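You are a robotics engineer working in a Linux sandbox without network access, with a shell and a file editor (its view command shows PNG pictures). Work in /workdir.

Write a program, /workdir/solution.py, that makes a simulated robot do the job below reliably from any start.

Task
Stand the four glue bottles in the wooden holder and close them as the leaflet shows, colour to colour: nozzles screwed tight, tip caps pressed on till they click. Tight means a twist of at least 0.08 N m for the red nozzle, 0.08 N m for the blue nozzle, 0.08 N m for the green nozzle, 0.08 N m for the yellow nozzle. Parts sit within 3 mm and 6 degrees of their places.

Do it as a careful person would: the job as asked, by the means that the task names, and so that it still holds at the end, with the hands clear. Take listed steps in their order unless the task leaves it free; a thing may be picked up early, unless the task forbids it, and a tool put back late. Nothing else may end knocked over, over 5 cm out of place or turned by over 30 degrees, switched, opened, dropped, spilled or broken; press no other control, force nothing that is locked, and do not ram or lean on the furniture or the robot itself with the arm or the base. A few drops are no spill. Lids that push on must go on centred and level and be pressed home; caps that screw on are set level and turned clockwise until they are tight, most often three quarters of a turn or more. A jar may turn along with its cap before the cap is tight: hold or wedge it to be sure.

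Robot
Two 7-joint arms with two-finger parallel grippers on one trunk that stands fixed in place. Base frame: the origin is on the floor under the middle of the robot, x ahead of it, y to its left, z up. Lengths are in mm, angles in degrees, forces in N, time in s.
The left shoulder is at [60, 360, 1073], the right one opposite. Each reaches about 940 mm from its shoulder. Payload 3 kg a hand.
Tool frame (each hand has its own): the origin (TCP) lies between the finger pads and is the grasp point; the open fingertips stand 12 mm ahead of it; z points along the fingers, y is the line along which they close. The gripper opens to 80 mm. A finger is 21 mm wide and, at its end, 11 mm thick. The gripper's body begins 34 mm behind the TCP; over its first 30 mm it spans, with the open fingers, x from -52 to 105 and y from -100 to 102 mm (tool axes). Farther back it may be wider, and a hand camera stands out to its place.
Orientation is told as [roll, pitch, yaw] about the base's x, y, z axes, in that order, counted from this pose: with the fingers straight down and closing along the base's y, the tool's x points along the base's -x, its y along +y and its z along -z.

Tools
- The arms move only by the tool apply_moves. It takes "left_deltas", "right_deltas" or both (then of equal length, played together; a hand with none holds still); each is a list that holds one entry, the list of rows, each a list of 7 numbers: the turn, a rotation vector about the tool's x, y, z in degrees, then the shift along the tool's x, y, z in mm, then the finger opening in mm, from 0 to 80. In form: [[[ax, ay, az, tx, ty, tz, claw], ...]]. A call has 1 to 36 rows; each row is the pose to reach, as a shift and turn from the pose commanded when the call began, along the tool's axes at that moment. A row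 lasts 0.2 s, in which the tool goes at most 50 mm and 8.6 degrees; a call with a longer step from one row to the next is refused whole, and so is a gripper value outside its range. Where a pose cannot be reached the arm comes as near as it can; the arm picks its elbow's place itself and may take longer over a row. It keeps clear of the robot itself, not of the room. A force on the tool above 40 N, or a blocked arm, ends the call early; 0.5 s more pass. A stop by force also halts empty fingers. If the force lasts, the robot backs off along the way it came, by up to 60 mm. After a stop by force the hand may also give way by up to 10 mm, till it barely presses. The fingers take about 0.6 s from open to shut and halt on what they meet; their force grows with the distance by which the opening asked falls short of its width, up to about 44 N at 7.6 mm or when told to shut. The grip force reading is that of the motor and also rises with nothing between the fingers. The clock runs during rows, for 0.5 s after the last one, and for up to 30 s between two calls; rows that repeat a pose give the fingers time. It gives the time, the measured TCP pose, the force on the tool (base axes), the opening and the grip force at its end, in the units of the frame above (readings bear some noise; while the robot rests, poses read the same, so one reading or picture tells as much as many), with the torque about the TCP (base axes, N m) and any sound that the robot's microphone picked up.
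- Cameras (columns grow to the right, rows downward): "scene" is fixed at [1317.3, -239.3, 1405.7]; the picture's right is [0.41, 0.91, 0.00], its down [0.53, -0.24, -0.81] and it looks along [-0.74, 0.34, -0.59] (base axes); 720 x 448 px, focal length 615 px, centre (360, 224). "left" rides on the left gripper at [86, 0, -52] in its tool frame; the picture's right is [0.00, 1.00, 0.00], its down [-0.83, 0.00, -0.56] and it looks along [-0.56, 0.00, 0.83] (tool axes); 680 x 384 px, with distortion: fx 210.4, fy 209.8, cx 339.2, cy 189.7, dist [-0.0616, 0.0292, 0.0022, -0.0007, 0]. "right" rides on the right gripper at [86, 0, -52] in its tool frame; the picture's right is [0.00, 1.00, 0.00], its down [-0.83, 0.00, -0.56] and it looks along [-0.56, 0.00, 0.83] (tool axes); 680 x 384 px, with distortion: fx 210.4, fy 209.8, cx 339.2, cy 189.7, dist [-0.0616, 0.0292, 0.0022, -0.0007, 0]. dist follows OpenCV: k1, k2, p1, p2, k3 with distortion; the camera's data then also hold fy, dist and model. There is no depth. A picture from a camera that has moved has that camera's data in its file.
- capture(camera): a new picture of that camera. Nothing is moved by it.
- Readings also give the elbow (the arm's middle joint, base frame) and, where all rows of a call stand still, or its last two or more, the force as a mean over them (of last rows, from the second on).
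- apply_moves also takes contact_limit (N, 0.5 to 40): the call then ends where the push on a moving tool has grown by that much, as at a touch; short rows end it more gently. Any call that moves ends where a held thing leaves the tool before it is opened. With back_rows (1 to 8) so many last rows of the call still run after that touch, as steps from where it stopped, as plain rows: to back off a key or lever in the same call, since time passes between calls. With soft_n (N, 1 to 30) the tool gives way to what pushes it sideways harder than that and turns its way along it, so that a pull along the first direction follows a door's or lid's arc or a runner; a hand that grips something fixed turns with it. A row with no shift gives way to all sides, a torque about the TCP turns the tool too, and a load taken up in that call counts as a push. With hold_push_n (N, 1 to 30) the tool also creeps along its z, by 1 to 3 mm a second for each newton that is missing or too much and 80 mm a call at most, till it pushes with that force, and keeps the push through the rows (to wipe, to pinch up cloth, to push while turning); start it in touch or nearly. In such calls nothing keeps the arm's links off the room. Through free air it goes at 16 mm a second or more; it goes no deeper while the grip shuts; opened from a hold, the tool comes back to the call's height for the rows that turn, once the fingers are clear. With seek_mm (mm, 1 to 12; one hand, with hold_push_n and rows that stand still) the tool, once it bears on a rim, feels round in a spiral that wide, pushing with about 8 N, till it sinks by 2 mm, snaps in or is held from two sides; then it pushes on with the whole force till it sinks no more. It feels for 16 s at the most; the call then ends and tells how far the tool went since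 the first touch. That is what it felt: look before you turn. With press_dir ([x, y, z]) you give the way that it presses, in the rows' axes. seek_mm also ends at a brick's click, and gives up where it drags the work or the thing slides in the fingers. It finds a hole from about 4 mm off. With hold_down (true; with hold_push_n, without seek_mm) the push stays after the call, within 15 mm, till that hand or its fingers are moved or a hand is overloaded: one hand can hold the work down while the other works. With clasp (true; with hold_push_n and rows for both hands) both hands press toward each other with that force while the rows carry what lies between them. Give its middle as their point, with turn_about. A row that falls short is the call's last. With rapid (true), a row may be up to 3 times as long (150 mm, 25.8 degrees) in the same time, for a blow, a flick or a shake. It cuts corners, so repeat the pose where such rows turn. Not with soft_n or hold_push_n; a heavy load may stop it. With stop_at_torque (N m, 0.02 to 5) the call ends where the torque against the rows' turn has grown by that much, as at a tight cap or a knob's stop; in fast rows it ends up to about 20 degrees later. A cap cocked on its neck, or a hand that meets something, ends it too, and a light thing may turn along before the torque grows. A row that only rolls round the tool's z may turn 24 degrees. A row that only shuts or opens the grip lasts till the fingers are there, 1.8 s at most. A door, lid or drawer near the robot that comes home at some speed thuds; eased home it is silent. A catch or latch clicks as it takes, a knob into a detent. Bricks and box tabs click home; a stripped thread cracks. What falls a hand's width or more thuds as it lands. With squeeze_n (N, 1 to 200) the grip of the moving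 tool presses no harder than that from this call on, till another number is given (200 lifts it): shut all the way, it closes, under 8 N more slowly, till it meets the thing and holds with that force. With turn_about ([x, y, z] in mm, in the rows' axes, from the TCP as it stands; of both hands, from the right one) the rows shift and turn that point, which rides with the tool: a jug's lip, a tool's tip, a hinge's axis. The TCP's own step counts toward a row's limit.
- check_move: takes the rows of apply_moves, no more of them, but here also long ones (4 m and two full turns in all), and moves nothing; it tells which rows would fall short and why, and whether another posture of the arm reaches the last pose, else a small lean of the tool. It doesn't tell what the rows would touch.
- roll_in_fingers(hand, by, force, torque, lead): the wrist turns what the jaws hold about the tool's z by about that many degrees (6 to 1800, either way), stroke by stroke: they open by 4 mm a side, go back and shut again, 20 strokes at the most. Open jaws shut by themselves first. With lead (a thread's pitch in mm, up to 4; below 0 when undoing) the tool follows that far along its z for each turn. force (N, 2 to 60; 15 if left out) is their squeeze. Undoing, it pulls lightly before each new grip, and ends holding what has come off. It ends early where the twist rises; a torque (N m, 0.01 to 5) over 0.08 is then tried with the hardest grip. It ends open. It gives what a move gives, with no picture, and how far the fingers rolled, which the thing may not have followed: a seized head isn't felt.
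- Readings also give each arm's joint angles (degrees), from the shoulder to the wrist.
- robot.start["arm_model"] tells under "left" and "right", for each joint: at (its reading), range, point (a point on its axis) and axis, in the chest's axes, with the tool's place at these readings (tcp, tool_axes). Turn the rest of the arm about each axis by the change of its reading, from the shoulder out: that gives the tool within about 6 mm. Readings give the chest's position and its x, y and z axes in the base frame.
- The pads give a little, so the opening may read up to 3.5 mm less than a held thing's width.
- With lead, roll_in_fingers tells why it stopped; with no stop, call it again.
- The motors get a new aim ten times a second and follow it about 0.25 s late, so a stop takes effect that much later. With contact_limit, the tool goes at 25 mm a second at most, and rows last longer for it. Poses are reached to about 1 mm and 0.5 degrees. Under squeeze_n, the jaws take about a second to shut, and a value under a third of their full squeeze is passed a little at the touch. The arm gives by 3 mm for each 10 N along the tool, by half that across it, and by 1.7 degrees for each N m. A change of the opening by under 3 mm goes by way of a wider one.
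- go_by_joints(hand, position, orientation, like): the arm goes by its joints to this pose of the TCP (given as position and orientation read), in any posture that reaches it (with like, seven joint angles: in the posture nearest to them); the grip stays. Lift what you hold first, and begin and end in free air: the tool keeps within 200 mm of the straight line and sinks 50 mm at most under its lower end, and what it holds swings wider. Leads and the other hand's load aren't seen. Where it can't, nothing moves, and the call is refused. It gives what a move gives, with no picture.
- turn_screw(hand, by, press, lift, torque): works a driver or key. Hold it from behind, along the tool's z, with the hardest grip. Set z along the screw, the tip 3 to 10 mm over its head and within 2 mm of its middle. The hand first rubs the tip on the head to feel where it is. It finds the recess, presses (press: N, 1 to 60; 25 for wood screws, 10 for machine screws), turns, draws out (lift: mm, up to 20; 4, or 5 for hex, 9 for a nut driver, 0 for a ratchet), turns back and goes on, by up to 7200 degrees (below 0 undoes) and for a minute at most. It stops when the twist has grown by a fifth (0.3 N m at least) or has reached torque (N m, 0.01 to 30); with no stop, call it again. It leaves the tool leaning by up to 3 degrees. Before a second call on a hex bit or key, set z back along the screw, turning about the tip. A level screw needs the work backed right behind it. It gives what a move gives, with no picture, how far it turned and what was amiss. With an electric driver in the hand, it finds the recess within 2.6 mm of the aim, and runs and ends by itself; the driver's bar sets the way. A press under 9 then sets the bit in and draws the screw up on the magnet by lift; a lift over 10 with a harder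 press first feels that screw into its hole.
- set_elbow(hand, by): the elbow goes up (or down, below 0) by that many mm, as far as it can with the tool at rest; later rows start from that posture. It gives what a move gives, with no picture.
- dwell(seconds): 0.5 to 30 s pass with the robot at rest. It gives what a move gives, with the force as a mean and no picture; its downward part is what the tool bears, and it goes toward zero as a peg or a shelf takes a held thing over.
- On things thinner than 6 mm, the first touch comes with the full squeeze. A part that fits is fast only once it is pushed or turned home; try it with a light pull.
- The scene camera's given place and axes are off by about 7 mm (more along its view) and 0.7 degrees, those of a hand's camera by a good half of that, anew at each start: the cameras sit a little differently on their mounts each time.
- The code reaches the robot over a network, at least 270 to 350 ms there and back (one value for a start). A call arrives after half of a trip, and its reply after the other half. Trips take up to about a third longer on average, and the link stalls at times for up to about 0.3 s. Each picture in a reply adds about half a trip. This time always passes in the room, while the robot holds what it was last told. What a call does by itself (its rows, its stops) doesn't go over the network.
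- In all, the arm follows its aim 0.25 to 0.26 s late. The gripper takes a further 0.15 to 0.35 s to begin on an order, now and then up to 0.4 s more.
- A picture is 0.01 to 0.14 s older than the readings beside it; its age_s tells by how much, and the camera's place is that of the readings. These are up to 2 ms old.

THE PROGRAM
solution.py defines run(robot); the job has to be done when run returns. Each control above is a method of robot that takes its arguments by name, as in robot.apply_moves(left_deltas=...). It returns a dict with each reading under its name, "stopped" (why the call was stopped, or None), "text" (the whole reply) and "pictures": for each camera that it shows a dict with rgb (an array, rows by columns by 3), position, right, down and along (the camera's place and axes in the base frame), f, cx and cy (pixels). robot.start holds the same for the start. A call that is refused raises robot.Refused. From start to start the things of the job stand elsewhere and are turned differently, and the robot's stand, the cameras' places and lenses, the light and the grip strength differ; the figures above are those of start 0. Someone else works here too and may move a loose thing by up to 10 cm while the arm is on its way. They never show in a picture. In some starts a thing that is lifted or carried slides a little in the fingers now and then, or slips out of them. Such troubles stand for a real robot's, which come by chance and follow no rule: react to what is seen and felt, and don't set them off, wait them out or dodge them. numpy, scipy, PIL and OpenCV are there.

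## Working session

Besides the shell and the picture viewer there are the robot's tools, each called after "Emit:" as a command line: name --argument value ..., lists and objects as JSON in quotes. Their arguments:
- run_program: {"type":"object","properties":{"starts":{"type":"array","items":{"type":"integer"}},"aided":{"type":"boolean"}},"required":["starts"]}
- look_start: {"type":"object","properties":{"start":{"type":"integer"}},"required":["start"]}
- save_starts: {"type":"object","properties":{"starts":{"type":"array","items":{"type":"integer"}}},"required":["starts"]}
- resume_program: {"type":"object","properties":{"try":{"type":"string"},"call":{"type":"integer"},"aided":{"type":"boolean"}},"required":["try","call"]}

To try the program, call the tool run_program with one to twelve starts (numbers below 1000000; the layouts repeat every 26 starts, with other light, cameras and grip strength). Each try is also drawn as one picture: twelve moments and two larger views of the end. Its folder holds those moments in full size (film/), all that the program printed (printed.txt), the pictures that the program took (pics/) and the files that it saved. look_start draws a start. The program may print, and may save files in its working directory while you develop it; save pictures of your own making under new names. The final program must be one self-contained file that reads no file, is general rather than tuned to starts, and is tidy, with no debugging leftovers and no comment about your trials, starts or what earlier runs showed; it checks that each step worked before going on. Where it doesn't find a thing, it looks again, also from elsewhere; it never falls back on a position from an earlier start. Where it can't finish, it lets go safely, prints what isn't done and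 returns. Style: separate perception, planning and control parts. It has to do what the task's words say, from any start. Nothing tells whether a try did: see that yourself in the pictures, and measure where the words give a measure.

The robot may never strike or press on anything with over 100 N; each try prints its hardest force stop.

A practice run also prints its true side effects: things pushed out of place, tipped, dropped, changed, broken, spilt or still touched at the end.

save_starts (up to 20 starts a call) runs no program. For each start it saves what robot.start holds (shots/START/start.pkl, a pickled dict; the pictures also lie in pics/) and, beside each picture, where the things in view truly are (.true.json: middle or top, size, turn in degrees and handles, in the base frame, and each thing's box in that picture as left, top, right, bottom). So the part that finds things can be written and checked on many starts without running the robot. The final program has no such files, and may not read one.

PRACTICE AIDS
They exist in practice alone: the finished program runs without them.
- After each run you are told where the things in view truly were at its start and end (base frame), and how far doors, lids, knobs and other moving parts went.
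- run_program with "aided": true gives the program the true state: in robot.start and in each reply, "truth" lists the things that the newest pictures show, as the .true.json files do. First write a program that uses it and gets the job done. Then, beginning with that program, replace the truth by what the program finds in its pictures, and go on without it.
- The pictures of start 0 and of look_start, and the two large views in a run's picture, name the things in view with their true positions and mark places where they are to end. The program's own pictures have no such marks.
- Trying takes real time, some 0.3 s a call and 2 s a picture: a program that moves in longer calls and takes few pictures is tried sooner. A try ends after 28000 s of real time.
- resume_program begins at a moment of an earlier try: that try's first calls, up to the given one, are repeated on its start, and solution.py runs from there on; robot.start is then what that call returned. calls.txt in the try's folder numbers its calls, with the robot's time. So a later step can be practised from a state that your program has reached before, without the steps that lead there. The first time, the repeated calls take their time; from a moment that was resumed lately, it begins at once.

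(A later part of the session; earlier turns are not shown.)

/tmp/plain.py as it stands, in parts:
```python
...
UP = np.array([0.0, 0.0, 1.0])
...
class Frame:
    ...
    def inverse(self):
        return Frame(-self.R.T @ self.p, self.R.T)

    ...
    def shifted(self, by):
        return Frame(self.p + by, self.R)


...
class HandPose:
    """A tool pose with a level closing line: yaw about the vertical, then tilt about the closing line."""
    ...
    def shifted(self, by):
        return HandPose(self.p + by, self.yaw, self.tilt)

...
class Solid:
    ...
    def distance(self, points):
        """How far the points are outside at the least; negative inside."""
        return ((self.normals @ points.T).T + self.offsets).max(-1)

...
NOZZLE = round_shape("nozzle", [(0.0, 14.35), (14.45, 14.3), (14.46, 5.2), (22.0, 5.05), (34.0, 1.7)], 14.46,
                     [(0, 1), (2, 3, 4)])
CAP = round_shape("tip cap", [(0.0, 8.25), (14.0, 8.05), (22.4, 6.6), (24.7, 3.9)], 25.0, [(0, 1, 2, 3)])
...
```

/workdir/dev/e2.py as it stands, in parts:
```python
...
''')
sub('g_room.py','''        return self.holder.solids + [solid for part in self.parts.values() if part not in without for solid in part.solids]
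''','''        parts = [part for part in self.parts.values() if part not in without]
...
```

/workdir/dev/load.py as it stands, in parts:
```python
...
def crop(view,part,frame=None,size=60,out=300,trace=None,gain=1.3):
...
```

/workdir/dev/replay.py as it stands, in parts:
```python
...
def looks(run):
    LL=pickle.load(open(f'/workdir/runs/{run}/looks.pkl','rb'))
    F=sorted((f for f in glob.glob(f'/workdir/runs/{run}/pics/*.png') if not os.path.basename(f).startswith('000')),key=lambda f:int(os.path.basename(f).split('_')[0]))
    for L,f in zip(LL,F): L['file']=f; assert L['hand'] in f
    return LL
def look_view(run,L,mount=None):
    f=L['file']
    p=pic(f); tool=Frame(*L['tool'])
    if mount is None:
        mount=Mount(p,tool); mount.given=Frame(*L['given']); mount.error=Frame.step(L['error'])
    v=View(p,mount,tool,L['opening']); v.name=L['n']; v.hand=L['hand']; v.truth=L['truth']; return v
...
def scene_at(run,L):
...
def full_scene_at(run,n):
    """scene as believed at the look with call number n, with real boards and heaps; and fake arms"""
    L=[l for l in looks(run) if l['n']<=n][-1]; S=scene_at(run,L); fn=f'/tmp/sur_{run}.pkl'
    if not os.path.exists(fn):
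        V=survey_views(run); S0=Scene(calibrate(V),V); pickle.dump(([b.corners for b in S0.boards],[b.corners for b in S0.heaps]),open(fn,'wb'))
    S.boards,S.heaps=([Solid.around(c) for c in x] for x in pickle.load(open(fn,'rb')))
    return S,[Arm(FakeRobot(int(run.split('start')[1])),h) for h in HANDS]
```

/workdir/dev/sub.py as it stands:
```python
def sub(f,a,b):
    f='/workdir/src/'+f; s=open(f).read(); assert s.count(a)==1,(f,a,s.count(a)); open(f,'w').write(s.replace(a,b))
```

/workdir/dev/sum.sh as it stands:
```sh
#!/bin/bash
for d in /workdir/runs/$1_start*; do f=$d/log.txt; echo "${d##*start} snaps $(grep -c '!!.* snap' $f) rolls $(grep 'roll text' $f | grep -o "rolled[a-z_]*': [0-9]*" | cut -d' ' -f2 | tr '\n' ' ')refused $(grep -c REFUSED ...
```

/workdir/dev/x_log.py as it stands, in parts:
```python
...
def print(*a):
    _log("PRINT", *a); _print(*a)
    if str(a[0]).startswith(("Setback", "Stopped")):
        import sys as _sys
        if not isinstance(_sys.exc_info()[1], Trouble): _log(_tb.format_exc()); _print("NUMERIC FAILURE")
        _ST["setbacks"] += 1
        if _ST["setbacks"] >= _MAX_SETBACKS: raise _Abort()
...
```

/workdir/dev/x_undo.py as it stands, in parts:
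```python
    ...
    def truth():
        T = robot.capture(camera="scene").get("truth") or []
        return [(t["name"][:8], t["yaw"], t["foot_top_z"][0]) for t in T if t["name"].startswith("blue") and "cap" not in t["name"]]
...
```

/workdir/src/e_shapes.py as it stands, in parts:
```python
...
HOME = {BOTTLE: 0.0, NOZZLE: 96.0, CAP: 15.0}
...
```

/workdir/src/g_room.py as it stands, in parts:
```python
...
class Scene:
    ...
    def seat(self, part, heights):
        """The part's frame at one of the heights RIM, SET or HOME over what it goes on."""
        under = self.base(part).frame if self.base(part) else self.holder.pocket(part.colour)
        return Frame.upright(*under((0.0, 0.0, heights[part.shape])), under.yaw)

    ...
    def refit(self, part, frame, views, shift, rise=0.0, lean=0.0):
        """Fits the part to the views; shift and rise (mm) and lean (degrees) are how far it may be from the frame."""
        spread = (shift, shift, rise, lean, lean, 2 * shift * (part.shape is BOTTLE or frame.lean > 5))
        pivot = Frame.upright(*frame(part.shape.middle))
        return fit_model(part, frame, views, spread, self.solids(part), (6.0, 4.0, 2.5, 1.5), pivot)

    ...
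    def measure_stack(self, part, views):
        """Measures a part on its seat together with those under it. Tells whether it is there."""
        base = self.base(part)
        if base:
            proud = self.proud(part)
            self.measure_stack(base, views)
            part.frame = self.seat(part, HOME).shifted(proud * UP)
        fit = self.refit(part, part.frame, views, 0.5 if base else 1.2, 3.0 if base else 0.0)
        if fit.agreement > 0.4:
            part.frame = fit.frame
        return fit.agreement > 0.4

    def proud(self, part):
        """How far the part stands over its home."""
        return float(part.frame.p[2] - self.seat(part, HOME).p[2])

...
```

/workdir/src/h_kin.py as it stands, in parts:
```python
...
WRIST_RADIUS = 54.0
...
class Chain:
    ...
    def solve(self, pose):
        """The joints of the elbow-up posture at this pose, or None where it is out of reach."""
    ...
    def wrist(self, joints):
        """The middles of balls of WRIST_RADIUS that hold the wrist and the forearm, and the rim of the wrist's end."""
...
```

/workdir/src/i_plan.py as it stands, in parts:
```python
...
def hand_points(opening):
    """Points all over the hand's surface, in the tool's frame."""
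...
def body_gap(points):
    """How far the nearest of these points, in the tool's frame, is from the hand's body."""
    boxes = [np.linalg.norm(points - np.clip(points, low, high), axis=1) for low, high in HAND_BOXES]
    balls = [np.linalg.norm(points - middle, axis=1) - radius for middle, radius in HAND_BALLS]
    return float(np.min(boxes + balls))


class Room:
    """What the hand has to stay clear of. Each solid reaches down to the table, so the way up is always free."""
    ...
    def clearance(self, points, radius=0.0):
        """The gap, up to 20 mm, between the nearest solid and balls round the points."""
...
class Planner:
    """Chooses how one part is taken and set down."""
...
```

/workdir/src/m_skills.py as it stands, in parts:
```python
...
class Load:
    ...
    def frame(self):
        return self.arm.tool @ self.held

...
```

```bash
cd /workdir && dev/sum.sh 036; cat dev/show.sh; for s in 82 85 86; do echo == $s; grep -n -B22 -A14 "PRINT Setback" runs/036_start$s/log.txt | cut -c1-220; done
```

```text
72 snaps 4 rolls 731 731 731 714 refused 0 pressabove 0 finds 12 aside 0 seeks 0 thud 0 crack 0 other 0
78 snaps 4 rolls 730 715 736 711 refused 0 pressabove 0 finds 12 aside 1 seeks 0 thud 0 crack 0 other 0
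79 snaps 4 rolls 731 721 711 711 refused 1 pressabove 0 finds 12 aside 0 seeks 0 thud 0 crack 0 other 0
80 snaps 4 rolls 672 715 711 711 refused 0 pressabove 0 finds 12 aside 0 seeks 0 thud 0 crack 0 other 0
81 snaps 4 rolls 731 672 721 731 refused 0 pressabove 0 finds 12 aside 0 seeks 0 thud 0 crack 0 other 0
82 snaps 4 rolls 715 711 736 711 refused 1 pressabove 0 finds 12 aside 1 seeks 1 thud 0 crack 0 other 0
83 snaps 4 rolls 727 672 726 721 refused 0 pressabove 0 finds 13 aside 0 seeks 0 thud 0 crack 0 other 0
84 snaps 4 rolls 672 730 714 720 refused 0 pressabove 0 finds 12 aside 0 seeks 0 thud 0 crack 0 other 0
85 snaps 4 rolls 672 731 672 731 refused 1 pressabove 0 finds 12 aside 0 seeks 1 thud 0 crack 0 other 0
86 snaps 4 rolls 721 731 673 721 refused 0 pressabove 0 finds 12 aside 0 seeks 1 thud 0 crack 0 other 1
#!/bin/bash
# show.sh run from to : compact log
awk -v a=${2:-0} -v b=${3:-99999} '{n=substr($1,2)+0} n>=a && n<=b' /workdir/runs/$1/log.txt | grep -v "  look \|  settle \|  jaws \|4.00\? 0.00 0.00 ->\| 6.0 12.0 ->\|find_on_seat.*False\|is_seated\|roll text\|1.20 0.00 -> \|480.0 -> " | sed 's/  */ /g; s/stopped in row/row/; s/the commanded pose is now the measured one//' | cut -c1-${4:-200}
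== 82
244-#225    jaws 44.0 -> None | [ 792.1 -142.6  865.3] F[ 0.5  0.6 -0.6] op44.2 gf0.1   
245-#226 > screw_tight yellow nozzle t=621.4
246-#230    look right [ 792.6 -141.7  912.4] q [ 17.  50.  -1.  66.   1.  64. -45.]
247-#230    refit yellow bottle F[ 792.  -142.1  747.7]y45l0.0 1.20 0.00 -> fit F[ 792.2 -142.5  747.7]y43l0.0 a0.74 n47  
248-#230    refit yellow nozzle F[ 792.2 -142.5  849.7]y43l0.0 0.50 3.0 -> fit F[ 792.2 -142.5  850.3]y43l0.0 a0.91 n77  
249-#230    is_seated yellow nozzle -> True  
250-#234    settle H[ 792.2 -142.5  886.8]y62t0.0 0.60 -> None | [ 792.5 -142.5  886.4] F[ 0.2 -0.6  0.2] op44.2 gf0.1   
251-#235    lower 866.8 3.0 5.0 -> False | [ 792.  -142.2  866.5] F[ 0.  -0.7  0. ] op44.2 gf0.2   
252-#236    roll text: {'stopped': 'the twist at the wrist rose to the torque asked for', 'time_s': 694.7, 'fingers rolled': 711.0, 'strokes': 7}
253-#236    roll 1100.0 -> the twist at the wrist rose to the torque asked for | [ 792.2 -142.5  860.6] F[-0.1 -0.3 -0.3] op43.0 gf0.1  the twist at the wrist rose to the torque asked for 
254-#237    jaws 44.0 -> None | [ 792.2 -142.5  860.6] F[-0.3 -0.5  0.8] op43.0 gf0.0   
255-#239    look right [ 792.1 -142.5  906.6] q [ 13.  51.   6.  65.  -5.  65. -25.]
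256-#239    refit yellow bottle F[ 792.2 -142.5  747.7]y43l0.0 1.20 0.00 -> fit F[ 792.6 -142.1  747.7]y44l0.0 a0.92 n48  
257-#239    refit yellow nozzle F[ 792.6 -142.1  850.3]y44l0.0 0.50 3.0 -> fit F[ 792.8 -141.9  843.7]y44l0.0 a0.95 n73  
258-#239    is_seated yellow nozzle -> True  
259-#239 > assemble red tip cap t=697.6
260-#243    look right [775.4   3.1 800.3] q [  25.   70.    4.   46.   -4.   61. -192.]
261-#243    refit red tip cap F[775.1   2.8 739.7]y14l0.0 4.0 -> fit F[774.7   2.2 739.7]y14l0.0 a1.00 n46  
262-#243 > grip right red tip cap GH[774.9   2.5 755.7]y220t2.5w16 t=722.9
263-#244    settle H[774.9   2.5 792.7]y220t2.5 1.20 -> None | [775.1   3.3 794.9] F[ 0.3 -0.2  0.1] op32.0 gf0.1   
264-#245    lower 755.7 3.0 5.0 -> True | [774.1   2.4 760.8] F[0.1 0.9 0.7] op32.0 gf0.0  stopped in row 13 
265-#245    took red tip cap M 4.1 right GH[775.1   2.8 755.7]y220t2.5w16 seat F[656.4  -6.4 859.7]y46l0.0
266:#245 PRINT Setback: the hand met something over the red tip cap.
267-#245 > recover t=728.5
268-#247 > seek red tip cap t=731.8
269-#251    look right [708.1 -31.8 939.8] q [26. 43.  0. 73. -0. 69.  0.]
270-#255    look right [774.4 -10.4 929.9] q [  25.   53.    3.   59.   -3.   63. -169.]
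271-#258    look right [784.5 -74.4 950. ] q [ 22.  52.   0.  56.  -6.  72. -87.]
272-#261    look right [729.3  63.4 929.5] q [32. 59. -2. 47.  7. 75. 82.]
273-#261    refit red bottle F[656.1  -6.6 747.7]y46l0.0 1.20 -> fit F[656.5  -6.4 747.7]y47l0.0 a0.77 n250  
274-#261    refit blue bottle F[702.9 -51.8 747.7]y43l0.0 1.20 -> fit F[702.4 -51.4 747.7]y44l0.0 a0.83 n261  
275-#261    refit green bottle F[747.2 -96.7 747.7]y46l0.0 1.20 -> fit F[746.9 -97.5 747.7]y44l0.0 a0.79 n267  
276-#261    refit yellow bottle F[ 792.6 -142.1  747.7]y44l0.0 1.20 -> fit F[ 792.4 -142.3  747.7]y43l0.0 a0.85 n236  
277-#261    refit red bottle F[656.1  -6.6 747.7]y46l0.0 1.20 0.00 -> fit F[656.5  -6.4 747.7]y47l0.0 a0.77 n250  
278-#261    refit red nozzle F[656.5  -6.4 843.7]y47l0.0 0.50 3.0 -> fit F[656.5  -6.4 844.1]y47l0.0 a0.97 n112  
279-#261    refit red tip cap F[656.5  -6.4 860.1]y47l0.0 0.50 3.0 -> fit F[656.4  -6.7 851.3]y47l0.0 a0.19 n63  
280-#261    is_seated red tip cap -> False  [1.1s]
== 85
234-#217    lower 866.6 3.0 5.0 -> False | [560.3  60.  866. ] F[-1.1  0.8  0.2] op43.5 gf0.0   
235-#218    roll text: {'stopped': 'the twist at the wrist rose to the torque asked for', 'time_s': 638.7, 'fingers rolled': 731.0, 'strokes': 7}
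236-#218    roll 1100.0 -> the twist at the wrist rose to the torque asked for | [559.8  60.1 862.1] F[0.2 1.  0.4] op44.2 gf0.0  the twist at the wrist rose to the torque asked for 
237-#219    jaws 44.0 -> None | [559.8  60.1 862.1] F[ 0.2 -0.7 -0.1] op44.2 gf0.0   
238-#221    look left [560.2  60.2 907.1] q [ 13.  20.  18. 120.  -9.  42. -60.]
239-#221    refit yellow bottle F[559.5  60.  747.9]y87l0.0 1.20 0.00 -> fit F[561.2  59.6 747.9]y91l0.0 a0.81 n47  
240-#221    refit yellow nozzle F[561.2  59.6 850.1]y91l0.0 0.50 3.0 -> fit F[561.1  59.5 844.4]y91l0.0 a0.91 n76  
241-#221    is_seated yellow nozzle -> True  
242-#221 > assemble red tip cap t=641.5
243-#225    look left [442.2  -2.3 801.9] q [ 51.  41.   2. 101. -27.  78. -22.]
244-#225    refit red tip cap F[442.2  -2.  739.9]y-1l0.0 4.0 -> fit F[442.5  -2.4 739.9]y-1l0.0 a0.79 n38  
245-#225 > grip left red tip cap GH[442.3  -2.2 757.2]y-90t45.0w16 t=649.8
246-#226    settle H[442.3  -2.2 794.2]y-90t45.0 1.20 -> None | [442.1  -2.2 793.9] F[ 0.5  0.1 -0.2] op32.3 gf0.0   
247-#227    lower 757.2 3.0 5.0 -> False | [442.4  -1.7 757.6] F[-0.1 -0.5 -0.8] op32.3 gf0.2   
248-#228    jaws 0.00 -> None | [442.4  -1.7 757.7] F[-0.9 -0.2  0.6] op16.3 gf32.7   
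249-#229    took red tip cap M 4.6 left GH[442.2  -2.  757.2]y-90t45.0w16 seat F[369.   59.6 860.5]y91l0.0
250-#229 > set_on t=657.7
251-#233    look left [369.   60.  912.2] q [ 52.  16.   3. 124. -24.  81. -22.]
252-#233    in_hand red tip cap F[-12.9  -0.   12.2]y91l135.1 -> F[-12.2   0.1  11.5]y91l135.1 world F[369.   59.5 895.4]y-0l0.3  
253-#233    refit red bottle F[369.2  59.3 747.9]y91l0.0 1.20 0.00 -> fit F[369.5  58.8 747.9]y91l0.0 a0.71 n28  
254-#233    refit red nozzle F[369.5  58.8 844.5]y91l0.0 0.50 3.0 -> fit F[369.7  58.7 846.4]y91l0.0 a0.34 n32  
255-#233    measure_seat red tip cap -> None  
256:#233 PRINT Setback: the seat of the red tip cap is not as expected.
257-#233 > recover t=663.0
258-#235 > put_down t=666.5
259-#239    look left [405.4 -68.8 772.5] q [ 61.  42.   1. 104. -42.  67. -30.]
260-#239    in_hand red tip cap F[-12.2   0.1  11.5]y91l135.1 -> F[-12.1   0.2  11.5]y91l135.1 world F[405.3 -69.3 755.8]y-31l0.2  
261-#241    lower 748.6 1.5 5.0 -> True | [406.4 -69.4 757.6] F[ 0.5 -0.3  0.1] op16.3 gf33.1  stopped in row 7  
262-#242    jaws 32.0 -> None | [406.5 -69.4 757.6] F[0.3 0.3 1.1] op32.3 gf0.1   
263-#244 > seek red tip cap t=680.3
264-#249    look right [369.5 -72.8 940.3] q [ 40.  -7.   3. 147.   1.  45.   2.]
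265-#253    look right [470.8 -32.3 929.8] q [  37.    6.    2.  135.   -1.   33. -170.]
266-#256    look right [ 449.4 -131.6  949.9] q [ 32.  -6.  -0. 145.  -8.  40. -88.]
267-#259    look right [349.2 -22.  931.4] q [ 44.  -4.   4. 147.   9.  38.  82.]
268-#259    refit red bottle F[369.5  58.8 747.9]y91l0.0 1.20 -> fit F[369.3  59.7 747.9]y91l0.0 a0.84 n286  
269-#259    refit blue bottle F[433.1  60.2 747.9]y90l0.0 1.20 -> fit F[433.2  60.6 747.9]y91l0.0 a0.81 n285  
270-#259    refit green bottle F[497.1  59.5 747.9]y91l0.0 1.20 -> fit F[497.2  59.3 747.9]y92l0.0 a0.76 n206  
== 86
261-#237    refit red nozzle F[519.2 160.3 844. ]y93l0.0 0.50 3.0 -> fit F[518.8 159.9 843.3]y93l0.0 a0.94 n77  
262-#237    measure_seat red tip cap -> F[518.8 159.9 859.3]y93l0.0  
263-#238    settle H[519.  160.1 896.3]y303t0.1 0.50 -> None | [519.2 159.7 896.7] F[-0.1  0.   0.1] op15.4 gf44.5   
264-#239    lower 867.3 1.5 5.0 -> True | [519.1 160.1 875.4] F[-0.6  0.7  1.4] op15.4 gf45.3  stopped in row 18 
265-#240    !! apply_moves t 713.8 snap stopped in row 9 (left hand): the force on the tool changed by as much as was asked; the commanded pose now lies on the row's line, as far along as the tool got
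266-#240    lower 863.4 1.00 14.0 -> True | [519.7 160.3 874.1] F[-0.7  1.3  0.4] op15.4 gf45.2 snap stopped in row 9  
267-#241    jaws 32.0 -> None | [519.8 160.3 874.1] F[-0.7  0.4  0.3] op32.4 gf0.1   
268-#243    look left [520.1 160.5 918.4] q [ 22.   6.   2. 136.  -0.  38. -33.]
269-#243    refit red bottle F[519.2 160.3 747.6]y93l0.0 1.20 0.00 -> fit F[519.3 160.2 747.6]y91l0.0 a0.78 n50  
270-#243    refit red nozzle F[519.3 160.2 843.3]y91l0.0 0.50 3.0 -> fit F[519.4 159.9 843.7]y91l0.0 a0.97 n34  
271-#243    refit red tip cap F[519.4 159.9 859.7]y91l0.0 0.50 3.0 -> fit F[519.4 159.8 858.2]y91l0.0 a0.85 n33  
272-#243    is_seated red tip cap -> True  
273-#243 > assemble blue tip cap t=717.2
274-#247    look left [789.1  81.5 800.3] q [21. 65. -1. 56.  1. 59. 20.]
275-#247    refit blue tip cap F[788.6  81.6 739.6]y-12l0.0 4.0 -> fit F[788.2  82.1 739.6]y-12l0.0 a1.00 n47  
276-#247 > grip left blue tip cap GH[788.4  81.9 755.6]y-0t0.0w16 t=727.0
277-#248    settle H[788.4  81.9 792.6]y-0t0.0 1.20 -> None | [788.5  81.8 792.4] F[-0.4 -0.3 -0.3] op32.4 gf0.1   
278-#249    lower 755.6 3.0 5.0 -> False | [788.2  81.8 755.6] F[ 0.8  0.  -0.3] op32.4 gf0.1   
279-#250    jaws 0.00 -> None | [788.3  81.8 755.8] F[ 0.4 -0.4  0.1] op16.1 gf45.6   
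280-#251    took blue tip cap M 0.9 left GH[788.6  81.6 755.6]y0t0.0w16 seat F[582.7 159.6 859.6]y90l0.0
281-#251 > set_on t=735.5
282-#252    !! apply_moves t 738.0 None stopped in row 7 (left hand): the held thing left the tool; the commanded pose is now the measured one
283:#252 PRINT Setback: the left hand did not arrive (stopped in row 7 (left hand): the held thing left the tool; the commanded pose is now the measured one).
284-#252 > recover t=738.0
285-#254    jaws 32.0 -> None | [790.3  84.3 941.2] F[-0.3  0.4 -0.2] op32.0 gf0.1   
286-#255 > seek blue tip cap t=742.9
287-#258    look left [719.7 109.9 939.8] q [20. 38.  0. 81. -0. 66.  0.]
288-#262    look left [807.8  91.1 929.2] q [  18.   53.    4.   59.   -4.   63. -169.]
289-#265    look left [810.8 157.1 949.7] q [ 17.  52.  -1.  57.  -4.  71. -88.]
290-#268    look left [751.8  19.8 929.8] q [26. 51. -1. 61.  6. 68. 82.]
291-#268    refit red bottle F[519.3 160.2 747.6]y91l0.0 1.20 -> fit F[518.4 160.1 747.6]y91l0.0 a0.66 n145  
292-#268    refit blue bottle F[582.5 159.9 747.6]y90l0.0 1.20 -> fit F[582.6 160.  747.6]y90l0.0 a0.70 n173  
293-#268    refit green bottle F[647.1 160.4 747.6]y91l0.0 1.20 -> fit F[646.8 159.9 747.6]y91l0.0 a0.69 n213  
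294-#268    refit yellow bottle F[710.9 159.4 747.6]y91l0.0 1.20 -> fit F[710.7 159.3 747.6]y91l0.0 a0.79 n289  
295-#268    refit blue bottle F[582.5 159.9 747.6]y90l0.0 1.20 0.00 -> fit F[582.6 160.  747.6]y90l0.0 a0.70 n173  
296-#268    refit blue nozzle F[582.6 160.  843.6]y90l0.0 0.50 3.0 -> fit F[583.  159.5 844.6]y90l0.0 a0.90 n101  
297-#268    refit blue tip cap F[583.  159.5 860.6]y90l0.0 0.50 3.0 -> fit F[583.4 160.2 859.2]y90l0.0 a0.07 n82  
```

```bash
cd /workdir/dev && cat > /tmp/v85.py <<'EOF'
import sys; sys.path.insert(0,'/workdir/dev')
from replay import *
ims=[]
for run,n in (('036_start85',233),):
    L=[l for l in looks(run) if l['n']==n][0]; v=look_view(run,L); S=scene_at(run,L)
    ims.append(cv2.resize(v.rgb[...,::-1],None,fx=1.5,fy=1.5))
    p=S.parts[NOZZLE,'red']; c=crop(v,p,out=576)
    ims.append(c)
cv2.imwrite('/tmp/v85.png',np.hstack(ims))
run='036_start82'
S,arms=full_scene_at(run,243)
part=S.parts[CAP,'red']; P=Planner(S,part); ch=arms[1].chain
for z in (765,760,755.7):
    pose=HandPose(np.array([774.9,2.5,z]),220,2.5); j=ch.solve(pose); pts=pose.frame(hand_points(31.0))
    print(z,j,'hand',P.room.clearance(pts),body_gap(pose.frame.inverse(P.room.peaks)),[P.room.clearance(a,r) for a,r in zip(ch.wrist(j),(WRIST_RADIUS,0))])
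    for q in S.parts.values():
        if q is not part and q.frame:
            R=Room(q.solids,S.table); g=R.clearance(pts)
            if g<15:
                d=np.min([s.distance(pts) for s in R.solids],0); print('   ',q,round(g,1),hand_points(31.0)[d.argmin()])
EOF
python3 /tmp/v85.py; grep -n "start82" -r /workdir/runs/036_start82/calls.txt | head -2; sed -n '243,247p' /workdir/runs/036_start82/calls.txt | cut -c1-300
```

```text
765 [  26.78   75.09    0.     42.76    0.65   59.7  -193.54] hand 4.572737525150103 17.457511241132806 [20.0, 20.0]
    blue bottle 4.6 [-54.   0. -67.]
    green bottle 6.5 [-47.  62. -62.]
760 [  26.78   75.96    0.     41.9     0.65   59.69 -193.54] hand 3.8667639246532985 17.635000831928952 [20.0, 20.0]
    blue bottle 4.6 [-54.   0. -67.]
    green bottle 3.9 [-50.  53. -71.]
755.7 [  26.78   76.74    0.     41.09    0.65   59.71 -193.54] hand 3.8667639246532985 18.83955050812578 [20.0, 20.0]
    blue bottle 4.2 [-54.   0. -75.]
    green bottle 3.9 [-50.  53. -71.]
243 723.3 s capture
244 724.9 s apply_moves
245 728.5 s apply_moves
246 729.9 s apply_moves
247 731.8 s apply_moves
```

View /tmp/v85.png

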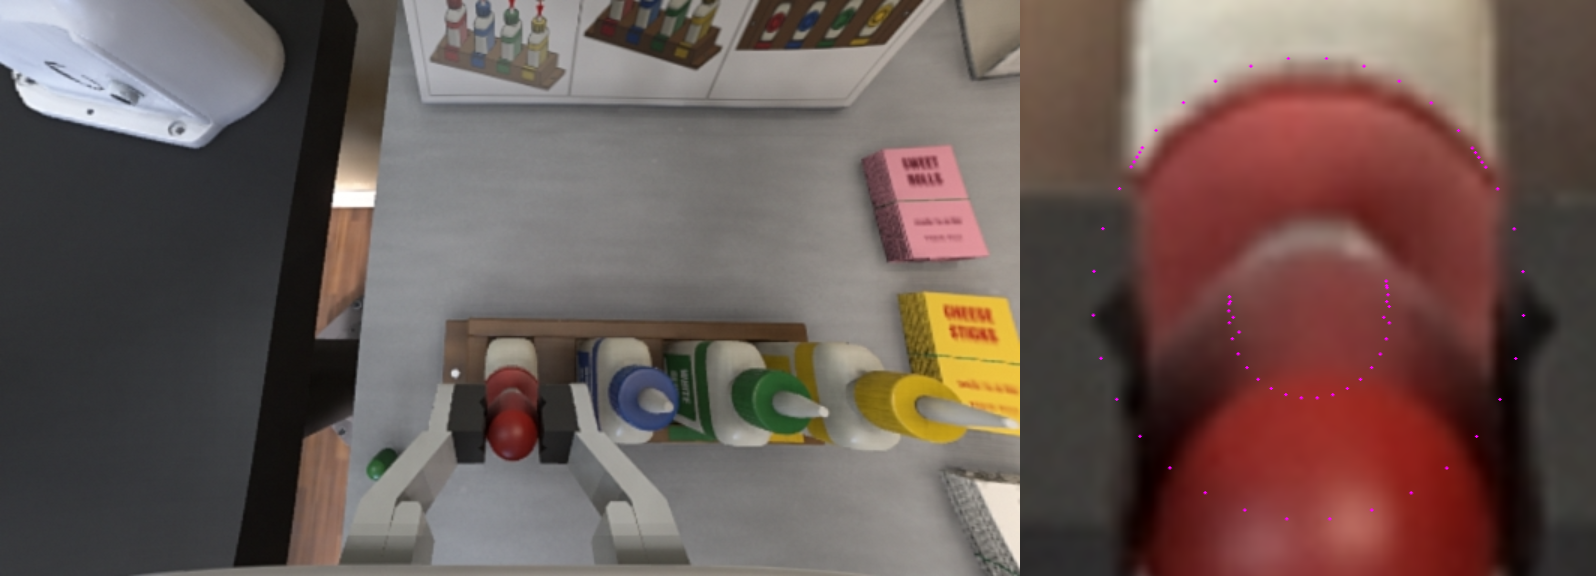

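```bash
cd /workdir/dev && python3 - <<'EOF'
from sub import sub
sub('g_room.py', '''        """Measures a part on its seat together with those under it. Tells whether it is there."""
        base = self.base(part)
        if base:
            proud = self.proud(part)
            self.measure_stack(base, views)
            part.frame = self.seat(part, HOME).shifted(proud * UP)
        fit = self.refit(part, part.frame, views, 0.5 if base else 1.2, 3.0 if base else 0.0)
        if fit.agreement > 0.4:
            part.frame = fit.frame
        return fit.agreement > 0.4
''', '''        """Measures a part on its seat together with those under it. Tells whether it is there.

        A nozzle that has been screwed tight is there if its bottle is, even where a held cap hides it.
        """
        base, fixed = self.base(part), False
        if base:
            proud = self.proud(part)
            fixed = self.measure_stack(base, views) and part.shape is NOZZLE and part.done
            part.frame = self.seat(part, HOME).shifted(proud * UP)
        fit = self.refit(part, part.frame, views, 0.5 if base else 1.2, 3.0 if base else 0.0)
        if fit.agreement > 0.4:
            part.frame = fit.frame
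        return fit.agreement > 0.4 or fixed
''')
EOF
cd /workdir; cat src/e_shapes.py src/f_search.py; grep -n "REFUSED" runs/036_start*/log.txt | cut -c1-420
```

```text
# ======================================================================================================================
# Perception: the shapes of the parts
# ======================================================================================================================

class Shape:
    """A part as a mesh of rings round its z axis, from the foot up, with some faces painted in its colour."""

    def __init__(self, kind, levels, spacing, painted, pieces):
        self.kind = kind
        coarse = np.array([np.c_[outline, np.full(len(outline), z)] for z, outline in levels])
        self.size = np.ptp(coarse, axis=(0, 1))
        self.solids = [Solid.around(coarse[list(piece), ::2].reshape(-1, 3)) for piece in pieces]
        rings = [coarse[0] * (1e-3, 1e-3, 1), coarse[0]]
        for low, high in zip(coarse, coarse[1:]):
            rings += list(np.linspace(low, high, int(np.linalg.norm(high - low, axis=1).mean() / spacing) + 2)[1:])
        rings = np.array(rings + [coarse[-1] * (1e-3, 1e-3, 1)])
        beside = np.roll(rings, -1, axis=1)
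        across = np.cross(beside[1:] - rings[:-1], rings[1:] - beside[:-1]).reshape(-1, 3)
        self.middles = (rings[:-1] + rings[1:] + beside[:-1] + beside[1:]).reshape(-1, 3) / 4
        self.normals, self.areas = unit(across), np.linalg.norm(across, axis=1) / 2
        self.paint = painted(self.middles)
        self.middle = self.middles[self.paint].mean(0)
        self.end_for_end = Frame(2 * self.middle[2] * UP, turn("x", 180))
        faces = np.arange(len(self.areas)).reshape(-1, rings.shape[1])
        starts = np.vstack([rings[1:-1].reshape(-1, 3), beside[:-1].reshape(-1, 3)])
        ends = np.vstack([beside[1:-1].reshape(-1, 3), beside[1:].reshape(-1, 3)])
        self.seams, self.seam_ways = (starts + ends) / 2, unit(ends - starts)
        self.seam_faces = (np.r_[faces[:-1].ravel(), faces.ravel()],
                           np.r_[faces[1:].ravel(), np.roll(faces, -1, axis=1).ravel()])

    def edges(self, eye, colour):
        """The outline and the borders of the paint, as seen from the eye."""
        facing = (unit(eye - self.middles) * self.normals).sum(1)
        first, second = self.seam_faces
        outline = (facing[first] > 0) != (facing[second] > 0)
        border = (np.minimum(facing[first], facing[second]) > 0.2) & (self.paint[first] != self.paint[second])
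        inner = np.where(np.where(outline, facing[first] > 0, self.paint[first]), first, second)
        outward = np.where(outline[:, None], self.normals[first] + self.normals[second],
                           self.seams - self.middles[inner])
        edges = Edges(self.seams, self.seam_ways, unit(outward), self.paint[inner, None] * np.array(CHANNELS[colour]))
        edges = edges[outline | border]
        for solid in self.solids:
            edges = edges[~solid.hides(edges.points, eye, -0.5)]
        return edges

    @cached_property
    def template(self):
        """Points, normals and kinds: 0 on the paint, 1 on the bare surface, 2 just off the paint's outline."""
        chance = np.random.default_rng(0)
        chosen = [chance.choice(np.nonzero(group)[0], count, p=self.areas[group] / self.areas[group].sum())
                  for group, count in ((self.paint, 70), (~self.paint, 30)) if group.any()]
        faces = np.concatenate(chosen)
        ways = unit(chance.normal(size=(70, 3)))
        paint = self.middles[self.paint]
        halo = paint[(ways @ paint.T).argmax(1)] + 4.0 * ways
        return (np.vstack([self.middles[faces], halo]), np.vstack([self.normals[faces], ways]),
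                np.r_[~self.paint[faces], np.full(len(halo), 2)])


def round_shape(kind, profile, painted_up_to, pieces):
    levels = [(z, circle(radius, 32)[:, :2]) for z, radius in profile]
    return Shape(kind, levels, 3.0, lambda points: points[:, 2] <= painted_up_to, pieces)


def bottle_shape():
    half, power = np.array([28.5, 14.8]), 4.45
    label, panel, band = (20.0, 10.0, 62.1), (16.6, 15.0, 30.7), (29.0, 66.2, 77.8)
    xs = np.r_[half[0] * np.cos(np.radians([0, 2, 8, 17, 28, 40, 52])) ** (2 / power), label[0], panel[0], 11.5, 5.5]
    quarter = np.c_[xs, half[1] * np.maximum(1 - (xs / half[0]) ** power, 0) ** (1 / power)]
    side = np.vstack([quarter, (0.0, half[1]), quarter[:0:-1] * (-1, 1)])
    body = np.vstack([side, -side])
    neck = unit(body / half)
    levels = [(0.0, body * (1 - 4.0 / half)), (1.2, body * (1 - 1.2 / half))]
    levels += [(z, body) for z in (4.0, label[1], *panel[1:], label[2], *band[1:], 81.0)]
    levels += [(81.0 + 9.3 * np.sin(angle), np.cos(angle) * body + (1 - np.cos(angle)) * 12.4 * neck)
               for angle in np.radians([30, 60, 90])]
    levels += [(94.6, 12.4 * neck), (94.7, 10.2 * neck), (106.0, 10.2 * neck)]

    def painted(points):
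        x, z = np.abs(points[:, 0]), points[:, 2]
        within = [(x < reach) & (z > low) & (z < high) for reach, low, high in (label, panel, band)]
        return within[0] & ~within[1] | within[2]

    return Shape("bottle", levels, 7.0, painted, [(0, 2, 9, 11, 12), (14, 15)])


BOTTLE = bottle_shape()
NOZZLE = round_shape("nozzle", [(0.0, 14.35), (14.45, 14.3), (14.46, 5.2), (22.0, 5.05), (34.0, 1.7)], 14.46,
                     [(0, 1), (2, 3, 4)])
CAP = round_shape("tip cap", [(0.0, 8.25), (14.0, 8.05), (22.4, 6.6), (24.7, 3.9)], 25.0, [(0, 1, 2, 3)])
SHAPES = (BOTTLE, NOZZLE, CAP)

# How each shape can lie when it has fallen over, as turns from upright.
FALLEN = {BOTTLE: (("x", 90), ("y", 90), ("x", 65), ("x", 110)), NOZZLE: (("y", 90), ("y", 123)),
          CAP: (("y", 90), ("y", 180))}
# Heights of a part's foot over the foot of what it goes on: at the first touch of a miss, set on, and home.
RIM = {BOTTLE: 30.0, NOZZLE: 106.0, CAP: 34.0}
SET = {BOTTLE: 0.0, NOZZLE: 102.0, CAP: 16.0}
HOME = {BOTTLE: 0.0, NOZZLE: 96.0, CAP: 15.0}
THREAD_LEAD = 3.0
NECK_WIDTH = 22.0


def resting(shape, axes, level):
    """The frame of the shape with these axes that just touches the level."""
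    return Frame((level - (shape.seams @ axes.T)[:, 2].min()) * UP, axes)


@dataclass(eq=False)
class Part:
    """One of the things to put together: where it is, if that is known, and how the work on it has gone."""
    shape: Shape
    colour: str
    frame: Frame = None
    last_place: np.ndarray = None
    placed: bool = False
    done: bool = False
    setbacks: int = 0
    vain_searches: int = 0
    failed_grasps: list = field(default_factory=list)

    def __str__(self):
        return f"{self.colour} {self.shape.kind}"

    def edges(self, eye):
        return self.shape.edges(eye, self.colour)

    @property
    def solids(self):
        return [solid.at(self.frame) for solid in self.shape.solids] if self.frame else []

    @property
    def stage(self):
        """The number of parts under it in a finished bottle."""
        return SHAPES.index(self.shape)

    @property
    def fallen(self):
        return self.frame is not None and self.frame.lean > 12

    @property
    def on_edge(self):
        """Whether it is a bottle that lies on a narrow side."""
        return self.shape is BOTTLE and abs(self.frame.R[2, 0]) > 0.7

    def forget(self, place=None):
        """Notes that the part is no longer where it was; it was last at this place, if one is given."""
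        self.last_place = self.frame.p if place is None else place
        self.frame, self.placed, self.done = None, False, False


# ======================================================================================================================
# Perception: searching for a part
# ======================================================================================================================

def likeness(part, places, axes, masks, solids):
    """For each pose of the part, how well its colour fills its own paint and stays off the rest.

    masks holds the views, each with the pixels that count in it.
    """
    points, normals, kinds = part.shape.template
    world = places[:, None] + points @ axes.transpose(0, 2, 1)
    normals = normals @ axes.transpose(0, 2, 1)
    middles = world[:, kinds == 0].mean(1)
    total, weight = np.zeros(len(places)), np.zeros(len(places))
    for view, mask in masks.items():
        sight = view.camera.p - middles
        facing = (normals @ unit(sight)[:, :, None])[..., 0]
        share = np.where(kinds == 2, 0.7 * (np.abs(facing) < 0.3), np.maximum(facing, 0.0))
        uv = view.project(world)
        seen = share * sample(mask, uv)
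        coloured = seen * sample(view.colour[part.colour], uv)
        on, off = (coloured[:, group].sum(1) / (seen[:, group].sum(1) + 1e-6) for group in (kinds == 0, kinds > 0))
        trust = (seen.sum(1) / share.sum(1)) ** 2 * np.minimum(1.0, 250.0 / np.linalg.norm(sight, axis=1)) ** 2
        trust *= view.shows(middles, solids)
        total, weight = total + trust * (on - off), weight + trust
    return total / (weight + 0.1)


def candidates(part, height, masks):
    """Points at this height that the views show in the part's colour."""
    spots = [np.zeros((0, 3))]
    for view, mask in masks.items():
        patches = view.blobs(part.colour, mask)
        if len(patches):
            rays = view.rays(patches)
            rays = rays[rays[:, 2] < -0.3]
            spots.append(view.camera.p + rays * ((height - view.camera.p[2]) / rays[:, 2:]))
    spots = np.vstack(spots)
    return spots[np.unique(np.floor(spots[:, :2] / 6), axis=0, return_index=True)[1]]


def best_apart(shape, middles, axes, scores, count):
    """The numbers of the best poses, leaving out each that is much like a better one."""
    broad = (axes[:, :, None, 0] * axes[:, None, :, 0]).reshape(-1, 9) * (shape is BOTTLE)
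    marks = np.c_[middles / shape.size[0] * 2, 1.5 * axes[:, :, 2], 1.5 * broad]
    chosen, left = [], np.argsort(-scores)
    while len(left) and len(chosen) < count:
        chosen.append(left[0])
        left = left[np.linalg.norm(marks[left] - marks[left[0]], axis=1) > 1]
    return np.array(chosen)


def search(part, rests, masks, solids, near, radius):
    """The likeliest few poses of the part round a place, each with its likeness.

    It sets out from the given ways to rest. A single one is kept to; from several, the pose may stray every way.
    """
    shape, chance, loose = part.shape, np.random.default_rng(0), len(rests) > 1
    spins = turn("z", np.arange(0.0, 360.0 if loose else 180.0, 30.0 if loose or shape is BOTTLE else 180.0)[:, None])
    seeds = [(spot, spin @ rest.R) for rest in rests for spot in candidates(part, rest(shape.middle)[2], masks)
             if np.linalg.norm((spot - near)[:2]) < radius for spin in spins]
    if not seeds:
        return []
    middles, axes = map(np.array, zip(*seeds))
    shifts, turns = np.array([1, 1, 0.5 * loose]) * shape.size[0] / 6, np.array([0.7 * loose, 0.7 * loose, 1]) * 15.0
    for keep, spread in ((20, 1.0), (12, 0.8), (8, 0.5), (6, 0.3), (5, 0.15), (5, 0.0)):
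        places = middles - axes @ shape.middle
        scores = likeness(part, places, axes, masks, solids)
        scores -= np.min([solid.distance(middles) for solid in solids], axis=0) < 3
        best = best_apart(shape, middles, axes, scores, keep)
        found = [(Frame(places[k], axes[k]), float(scores[k])) for k in best]
        parents = np.repeat(best, 16 + 24 * loose)
        strays = spread * chance.normal(size=(2, len(parents), 3))
        middles = np.vstack([middles[best], middles[parents] + shifts * strays[0]])
        twists = Rotation.from_rotvec(turns * strays[1], degrees=True).as_matrix()
        axes = np.vstack([axes[best], twists @ axes[parents]])
    return found
runs/036_start79/log.txt:243:#235    !! REFUSED go_by_joints {'hand': 'left', 'position': [484.8117179843828, -57.33301694345664, 943.7244762506489], 'orientation': [0.0, 0.0, 0.0], 'like': [44.4894210499267, 16.807628814789346, 0.0, 116.14587879457875, -0.0018 it found no way there; nothing moved
runs/036_start82/log.txt:111:#95    !! REFUSED go_by_joints {'hand': 'right', 'position': [746.7234010869594, -96.3759068748789, 977.3447795985793], 'orientation': [0.0, 35.10004105369966, -45.273875103957124], 'like': [12.601798553225855, 59.84925756276552, 0 it found no way there; nothing moved
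runs/036_start85/log.txt:182:#162    !! REFUSED go_by_joints {'hand': 'right', 'position': [310.028, -360.112, 1403.2], 'orientation': [0.0, 0.0, 0.0], 'like': [0.006011613528798909, -41.06888144763711, 0.0, 104.68715024295561, -0.0067010851651379145, 116.37970 it found no way there; nothing moved
```

```bash
cd /workdir/dev && cat > /tmp/lf.py <<'EOF'
import sys; sys.path.insert(0,'/workdir/dev')
from replay import *
for s in range(26):
    T=truth(s)
    L=T.get('glue bottle leaflet'); H=[t for n,t in T.items() if 'holder' in n]
    print(s,{k:L[k] for k in L if k not in('name','box')} if L else None, [(t['name'],t.get('centre'),t.get('yaw')) for t in H])
print(T.keys())
EOF
python3 /tmp/lf.py | cut -c1-330; cat p13.py | head -40
```

```text
0 {'centre': [752.0, 416.0, 873.0], 'size': [420.0, 193.0, 265.0], 'yaw': -2.0, 'tilt': 0, 'foot_top_z': [740.0, 1005.0]} []
1 {'centre': [943.0, 231.0, 873.0], 'size': [420.0, 193.0, 265.0], 'yaw': -44.0, 'tilt': 0, 'foot_top_z': [740.0, 1005.0]} []
2 {'centre': [841.0, 164.0, 873.0], 'size': [420.0, 193.0, 265.0], 'yaw': -50.0, 'tilt': 0, 'foot_top_z': [740.0, 1005.0]} []
3 {'centre': [535.0, 404.0, 873.0], 'size': [420.0, 193.0, 265.0], 'yaw': -2.0, 'tilt': 0, 'foot_top_z': [740.0, 1005.0]} []
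4 None []
5 {'centre': [656.0, 500.0, 873.0], 'size': [420.0, 193.0, 265.0], 'yaw': 2.0, 'tilt': 0, 'foot_top_z': [740.0, 1005.0]} []
6 {'centre': [465.0, 454.0, 873.0], 'size': [420.0, 193.0, 265.0], 'yaw': 0.0, 'tilt': 0, 'foot_top_z': [740.0, 1005.0]} []
7 {'centre': [488.0, 413.0, 873.0], 'size': [420.0, 193.0, 265.0], 'yaw': 1.0, 'tilt': 0, 'foot_top_z': [740.0, 1005.0]} []
8 {'centre': [637.0, 524.0, 873.0], 'size': [420.0, 193.0, 265.0], 'yaw': -2.0, 'tilt': 0, 'foot_top_z': [740.0, 1005.0]} []
9 {'centre': [611.0, 420.0, 873.0], 'size': [420.0, 193.0, 265.0], 'yaw': 2.0, 'tilt': 0, 'foot_top_z': [740.0, 1005.0]} []
10 {'centre': [863.0, 150.0, 873.0], 'size': [420.0, 193.0, 265.0], 'yaw': -48.0, 'tilt': 0, 'foot_top_z': [740.0, 1005.0]} []
11 {'centre': [621.0, 343.0, 873.0], 'size': [420.0, 193.0, 265.0], 'yaw': -6.0, 'tilt': 0, 'foot_top_z': [740.0, 1005.0]} []
12 {'centre': [740.0, 417.0, 873.0], 'size': [420.0, 193.0, 265.0], 'yaw': 0.0, 'tilt': 0, 'foot_top_z': [740.0, 1005.0]} []
13 {'centre': [563.0, 416.0, 873.0], 'size': [420.0, 193.0, 265.0], 'yaw': 3.0, 'tilt': 0, 'foot_top_z': [740.0, 1005.0]} []
14 {'centre': [615.0, 404.0, 873.0], 'size': [420.0, 193.0, 265.0], 'yaw': 0.0, 'tilt': 0, 'foot_top_z': [740.0, 1005.0]} []
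15 {'centre': [508.0, 519.0, 873.0], 'size': [420.0, 193.0, 265.0], 'yaw': 3.0, 'tilt': 0, 'foot_top_z': [740.0, 1005.0]} []
16 {'centre': [713.0, 401.0, 873.0], 'size': [420.0, 193.0, 265.0], 'yaw': -2.0, 'tilt': 0, 'foot_top_z': [740.0, 1005.0]} []
17 {'centre': [590.0, 428.0, 873.0], 'size': [420.0, 193.0, 265.0], 'yaw': 1.0, 'tilt': 0, 'foot_top_z': [740.0, 1005.0]} []
18 {'centre': [627.0, 499.0, 873.0], 'size': [420.0, 193.0, 265.0], 'yaw': -4.0, 'tilt': 0, 'foot_top_z': [740.0, 1005.0]} []
19 {'centre': [527.0, 518.0, 873.0], 'size': [420.0, 193.0, 265.0], 'yaw': -1.0, 'tilt': 0, 'foot_top_z': [740.0, 1005.0]} []
20 {'centre': [465.0, 404.0, 873.0], 'size': [420.0, 193.0, 265.0], 'yaw': 0.0, 'tilt': 0, 'foot_top_z': [740.0, 1005.0]} []
21 {'centre': [883.0, 148.0, 873.0], 'size': [420.0, 193.0, 265.0], 'yaw': -49.0, 'tilt': 0, 'foot_top_z': [740.0, 1005.0]} []
22 {'centre': [589.0, 492.0, 873.0], 'size': [420.0, 193.0, 265.0], 'yaw': -2.0, 'tilt': 0, 'foot_top_z': [740.0, 1005.0]} []
23 {'centre': [462.0, 457.0, 873.0], 'size': [420.0, 193.0, 265.0], 'yaw': -3.0, 'tilt': 0, 'foot_top_z': [740.0, 1005.0]} []
24 {'centre': [628.0, 450.0, 873.0], 'size': [420.0, 193.0, 265.0], 'yaw': -3.0, 'tilt': 0, 'foot_top_z': [740.0, 1005.0]} []
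25 {'centre': [655.0, 428.0, 873.0], 'size': [420.0, 193.0, 265.0], 'yaw': 1.0, 'tilt': 0, 'foot_top_z': [740.0, 1005.0]} []
dict_keys(['red-labelled glue bottle', 'blue-labelled glue bottle', 'green-labelled glue bottle', 'yellow-labelled glue bottle', 'red nozzle', 'red tip cap', 'blue nozzle', 'blue tip cap', 'green nozzle', 'green tip cap', 'yellow nozzle', 'yellow tip cap', 'glue bottle leaflet'])
from load import *
class FakeRobot:
    def __init__(s,n): s.start=start(n)
def fake_scene(s):
    h=max(filter(None,map(spot_holder,start_views(s))),key=lambda f:f[1].agreement)[0]
    H=Holder(Frame.upright(*h.frame.p[:2]+(2,2),740,round(h.frame.yaw/45)*45),h.order)
    S=Scene.__new__(Scene); S.holder=H; S.table=740.; T=truth(s)
    S.parts={(p.shape,p.colour):p for p in parts_of(T)}
    for sh in SHAPES:
        for c in H.order: S.parts.setdefault((sh,c),Part(sh,c))
    S.boards=[Solid.around(H.frame([(u,250+z*.6+w,z) for u in (-330,700) for z in (0,400) for w in (0,6)])).down_to(740)]
    S.heaps=[Solid.box((240,-170,0),(300,210,18)).at(H.frame)]
    S.standing_room=[p.frame.p for p in S.parts.values() if p.frame]
    return S
class FakeWorker:
    def __init__(w,s): w.scene=fake_scene(s); w.arms=[Arm(FakeRobot(s),h) for h in HANDS]; w.o=[]
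    def tag(w,pl,r):
        c,a,g=r; j=a.chain.solve(g.pose); gap=min(pl.room.clearance(g.pose.frame(hand_points(g.opening))),pl.room.clearance(a.chain.wrist(j)[0],WRIST_RADIUS),pl.room.clearance(a.chain.wrist(j)[1])); e=a.chain.spare(j)
        return f"{a.hand[0]}{'W' if g.width>50 else ''}{g.pose.tilt or ''}"+(f'g{gap:.0f}' if gap<7 else '')+(f'e{e:.0f}' if e<12 else '')
    def recover(w): pass
    def seek(w,p): w.o.append(f'SEEK[{p}]'); raise Trouble('x')
    def move_aside(w,p):
        pl=Planner(w.scene,p); m=pl.next_move(w.arms,True)
        if m is None: w.o.append('NOASIDE'); return
        tag=w.tag(pl,(m.cost,m.arm,m.grasp))
        p.frame=pl.placing(m.arm.chain,m.grasp.pose.frame.inverse@p.frame,m.grasp.opening,m.seats,m.grasp.pose.yaw)[1]
        w.o.append(f'ASIDE[{p} {tag} {w.scene.holder.frame.inverse(p.frame.p)[:2].round()}]')
    def assemble(w,p):
        S=w.scene
        if p.frame:
            pl=Planner(S,p); m=pl.carrying(w.arms,[S.seat(p,SET)])
            if not m.arm and p.setbacks<1: w.o.append(f'LATER[{p}]'); raise Trouble('x')
            w.o.append(w.tag(pl,(m.cost,m.arm,m.grasp)) if m.arm else f'NONE[{p}]')
        p.frame=S.seat(p,HOME); p.placed=p.done=True
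        if p.shape is NOZZLE and not Planner(S,p).from_above(w.arms,p.frame((0,0,14.5)),44): w.o.append('NOSCREW')
def one(s):
    w=FakeWorker(s); t=time.time(); sol.print=lambda *a:None; work_through(w,Agenda(w.scene,w.arms))
    return ' '.join([str(s),*w.o,'%.0fs'%(time.time()-t)])
if __name__=='__main__':
    from multiprocessing import Pool
```

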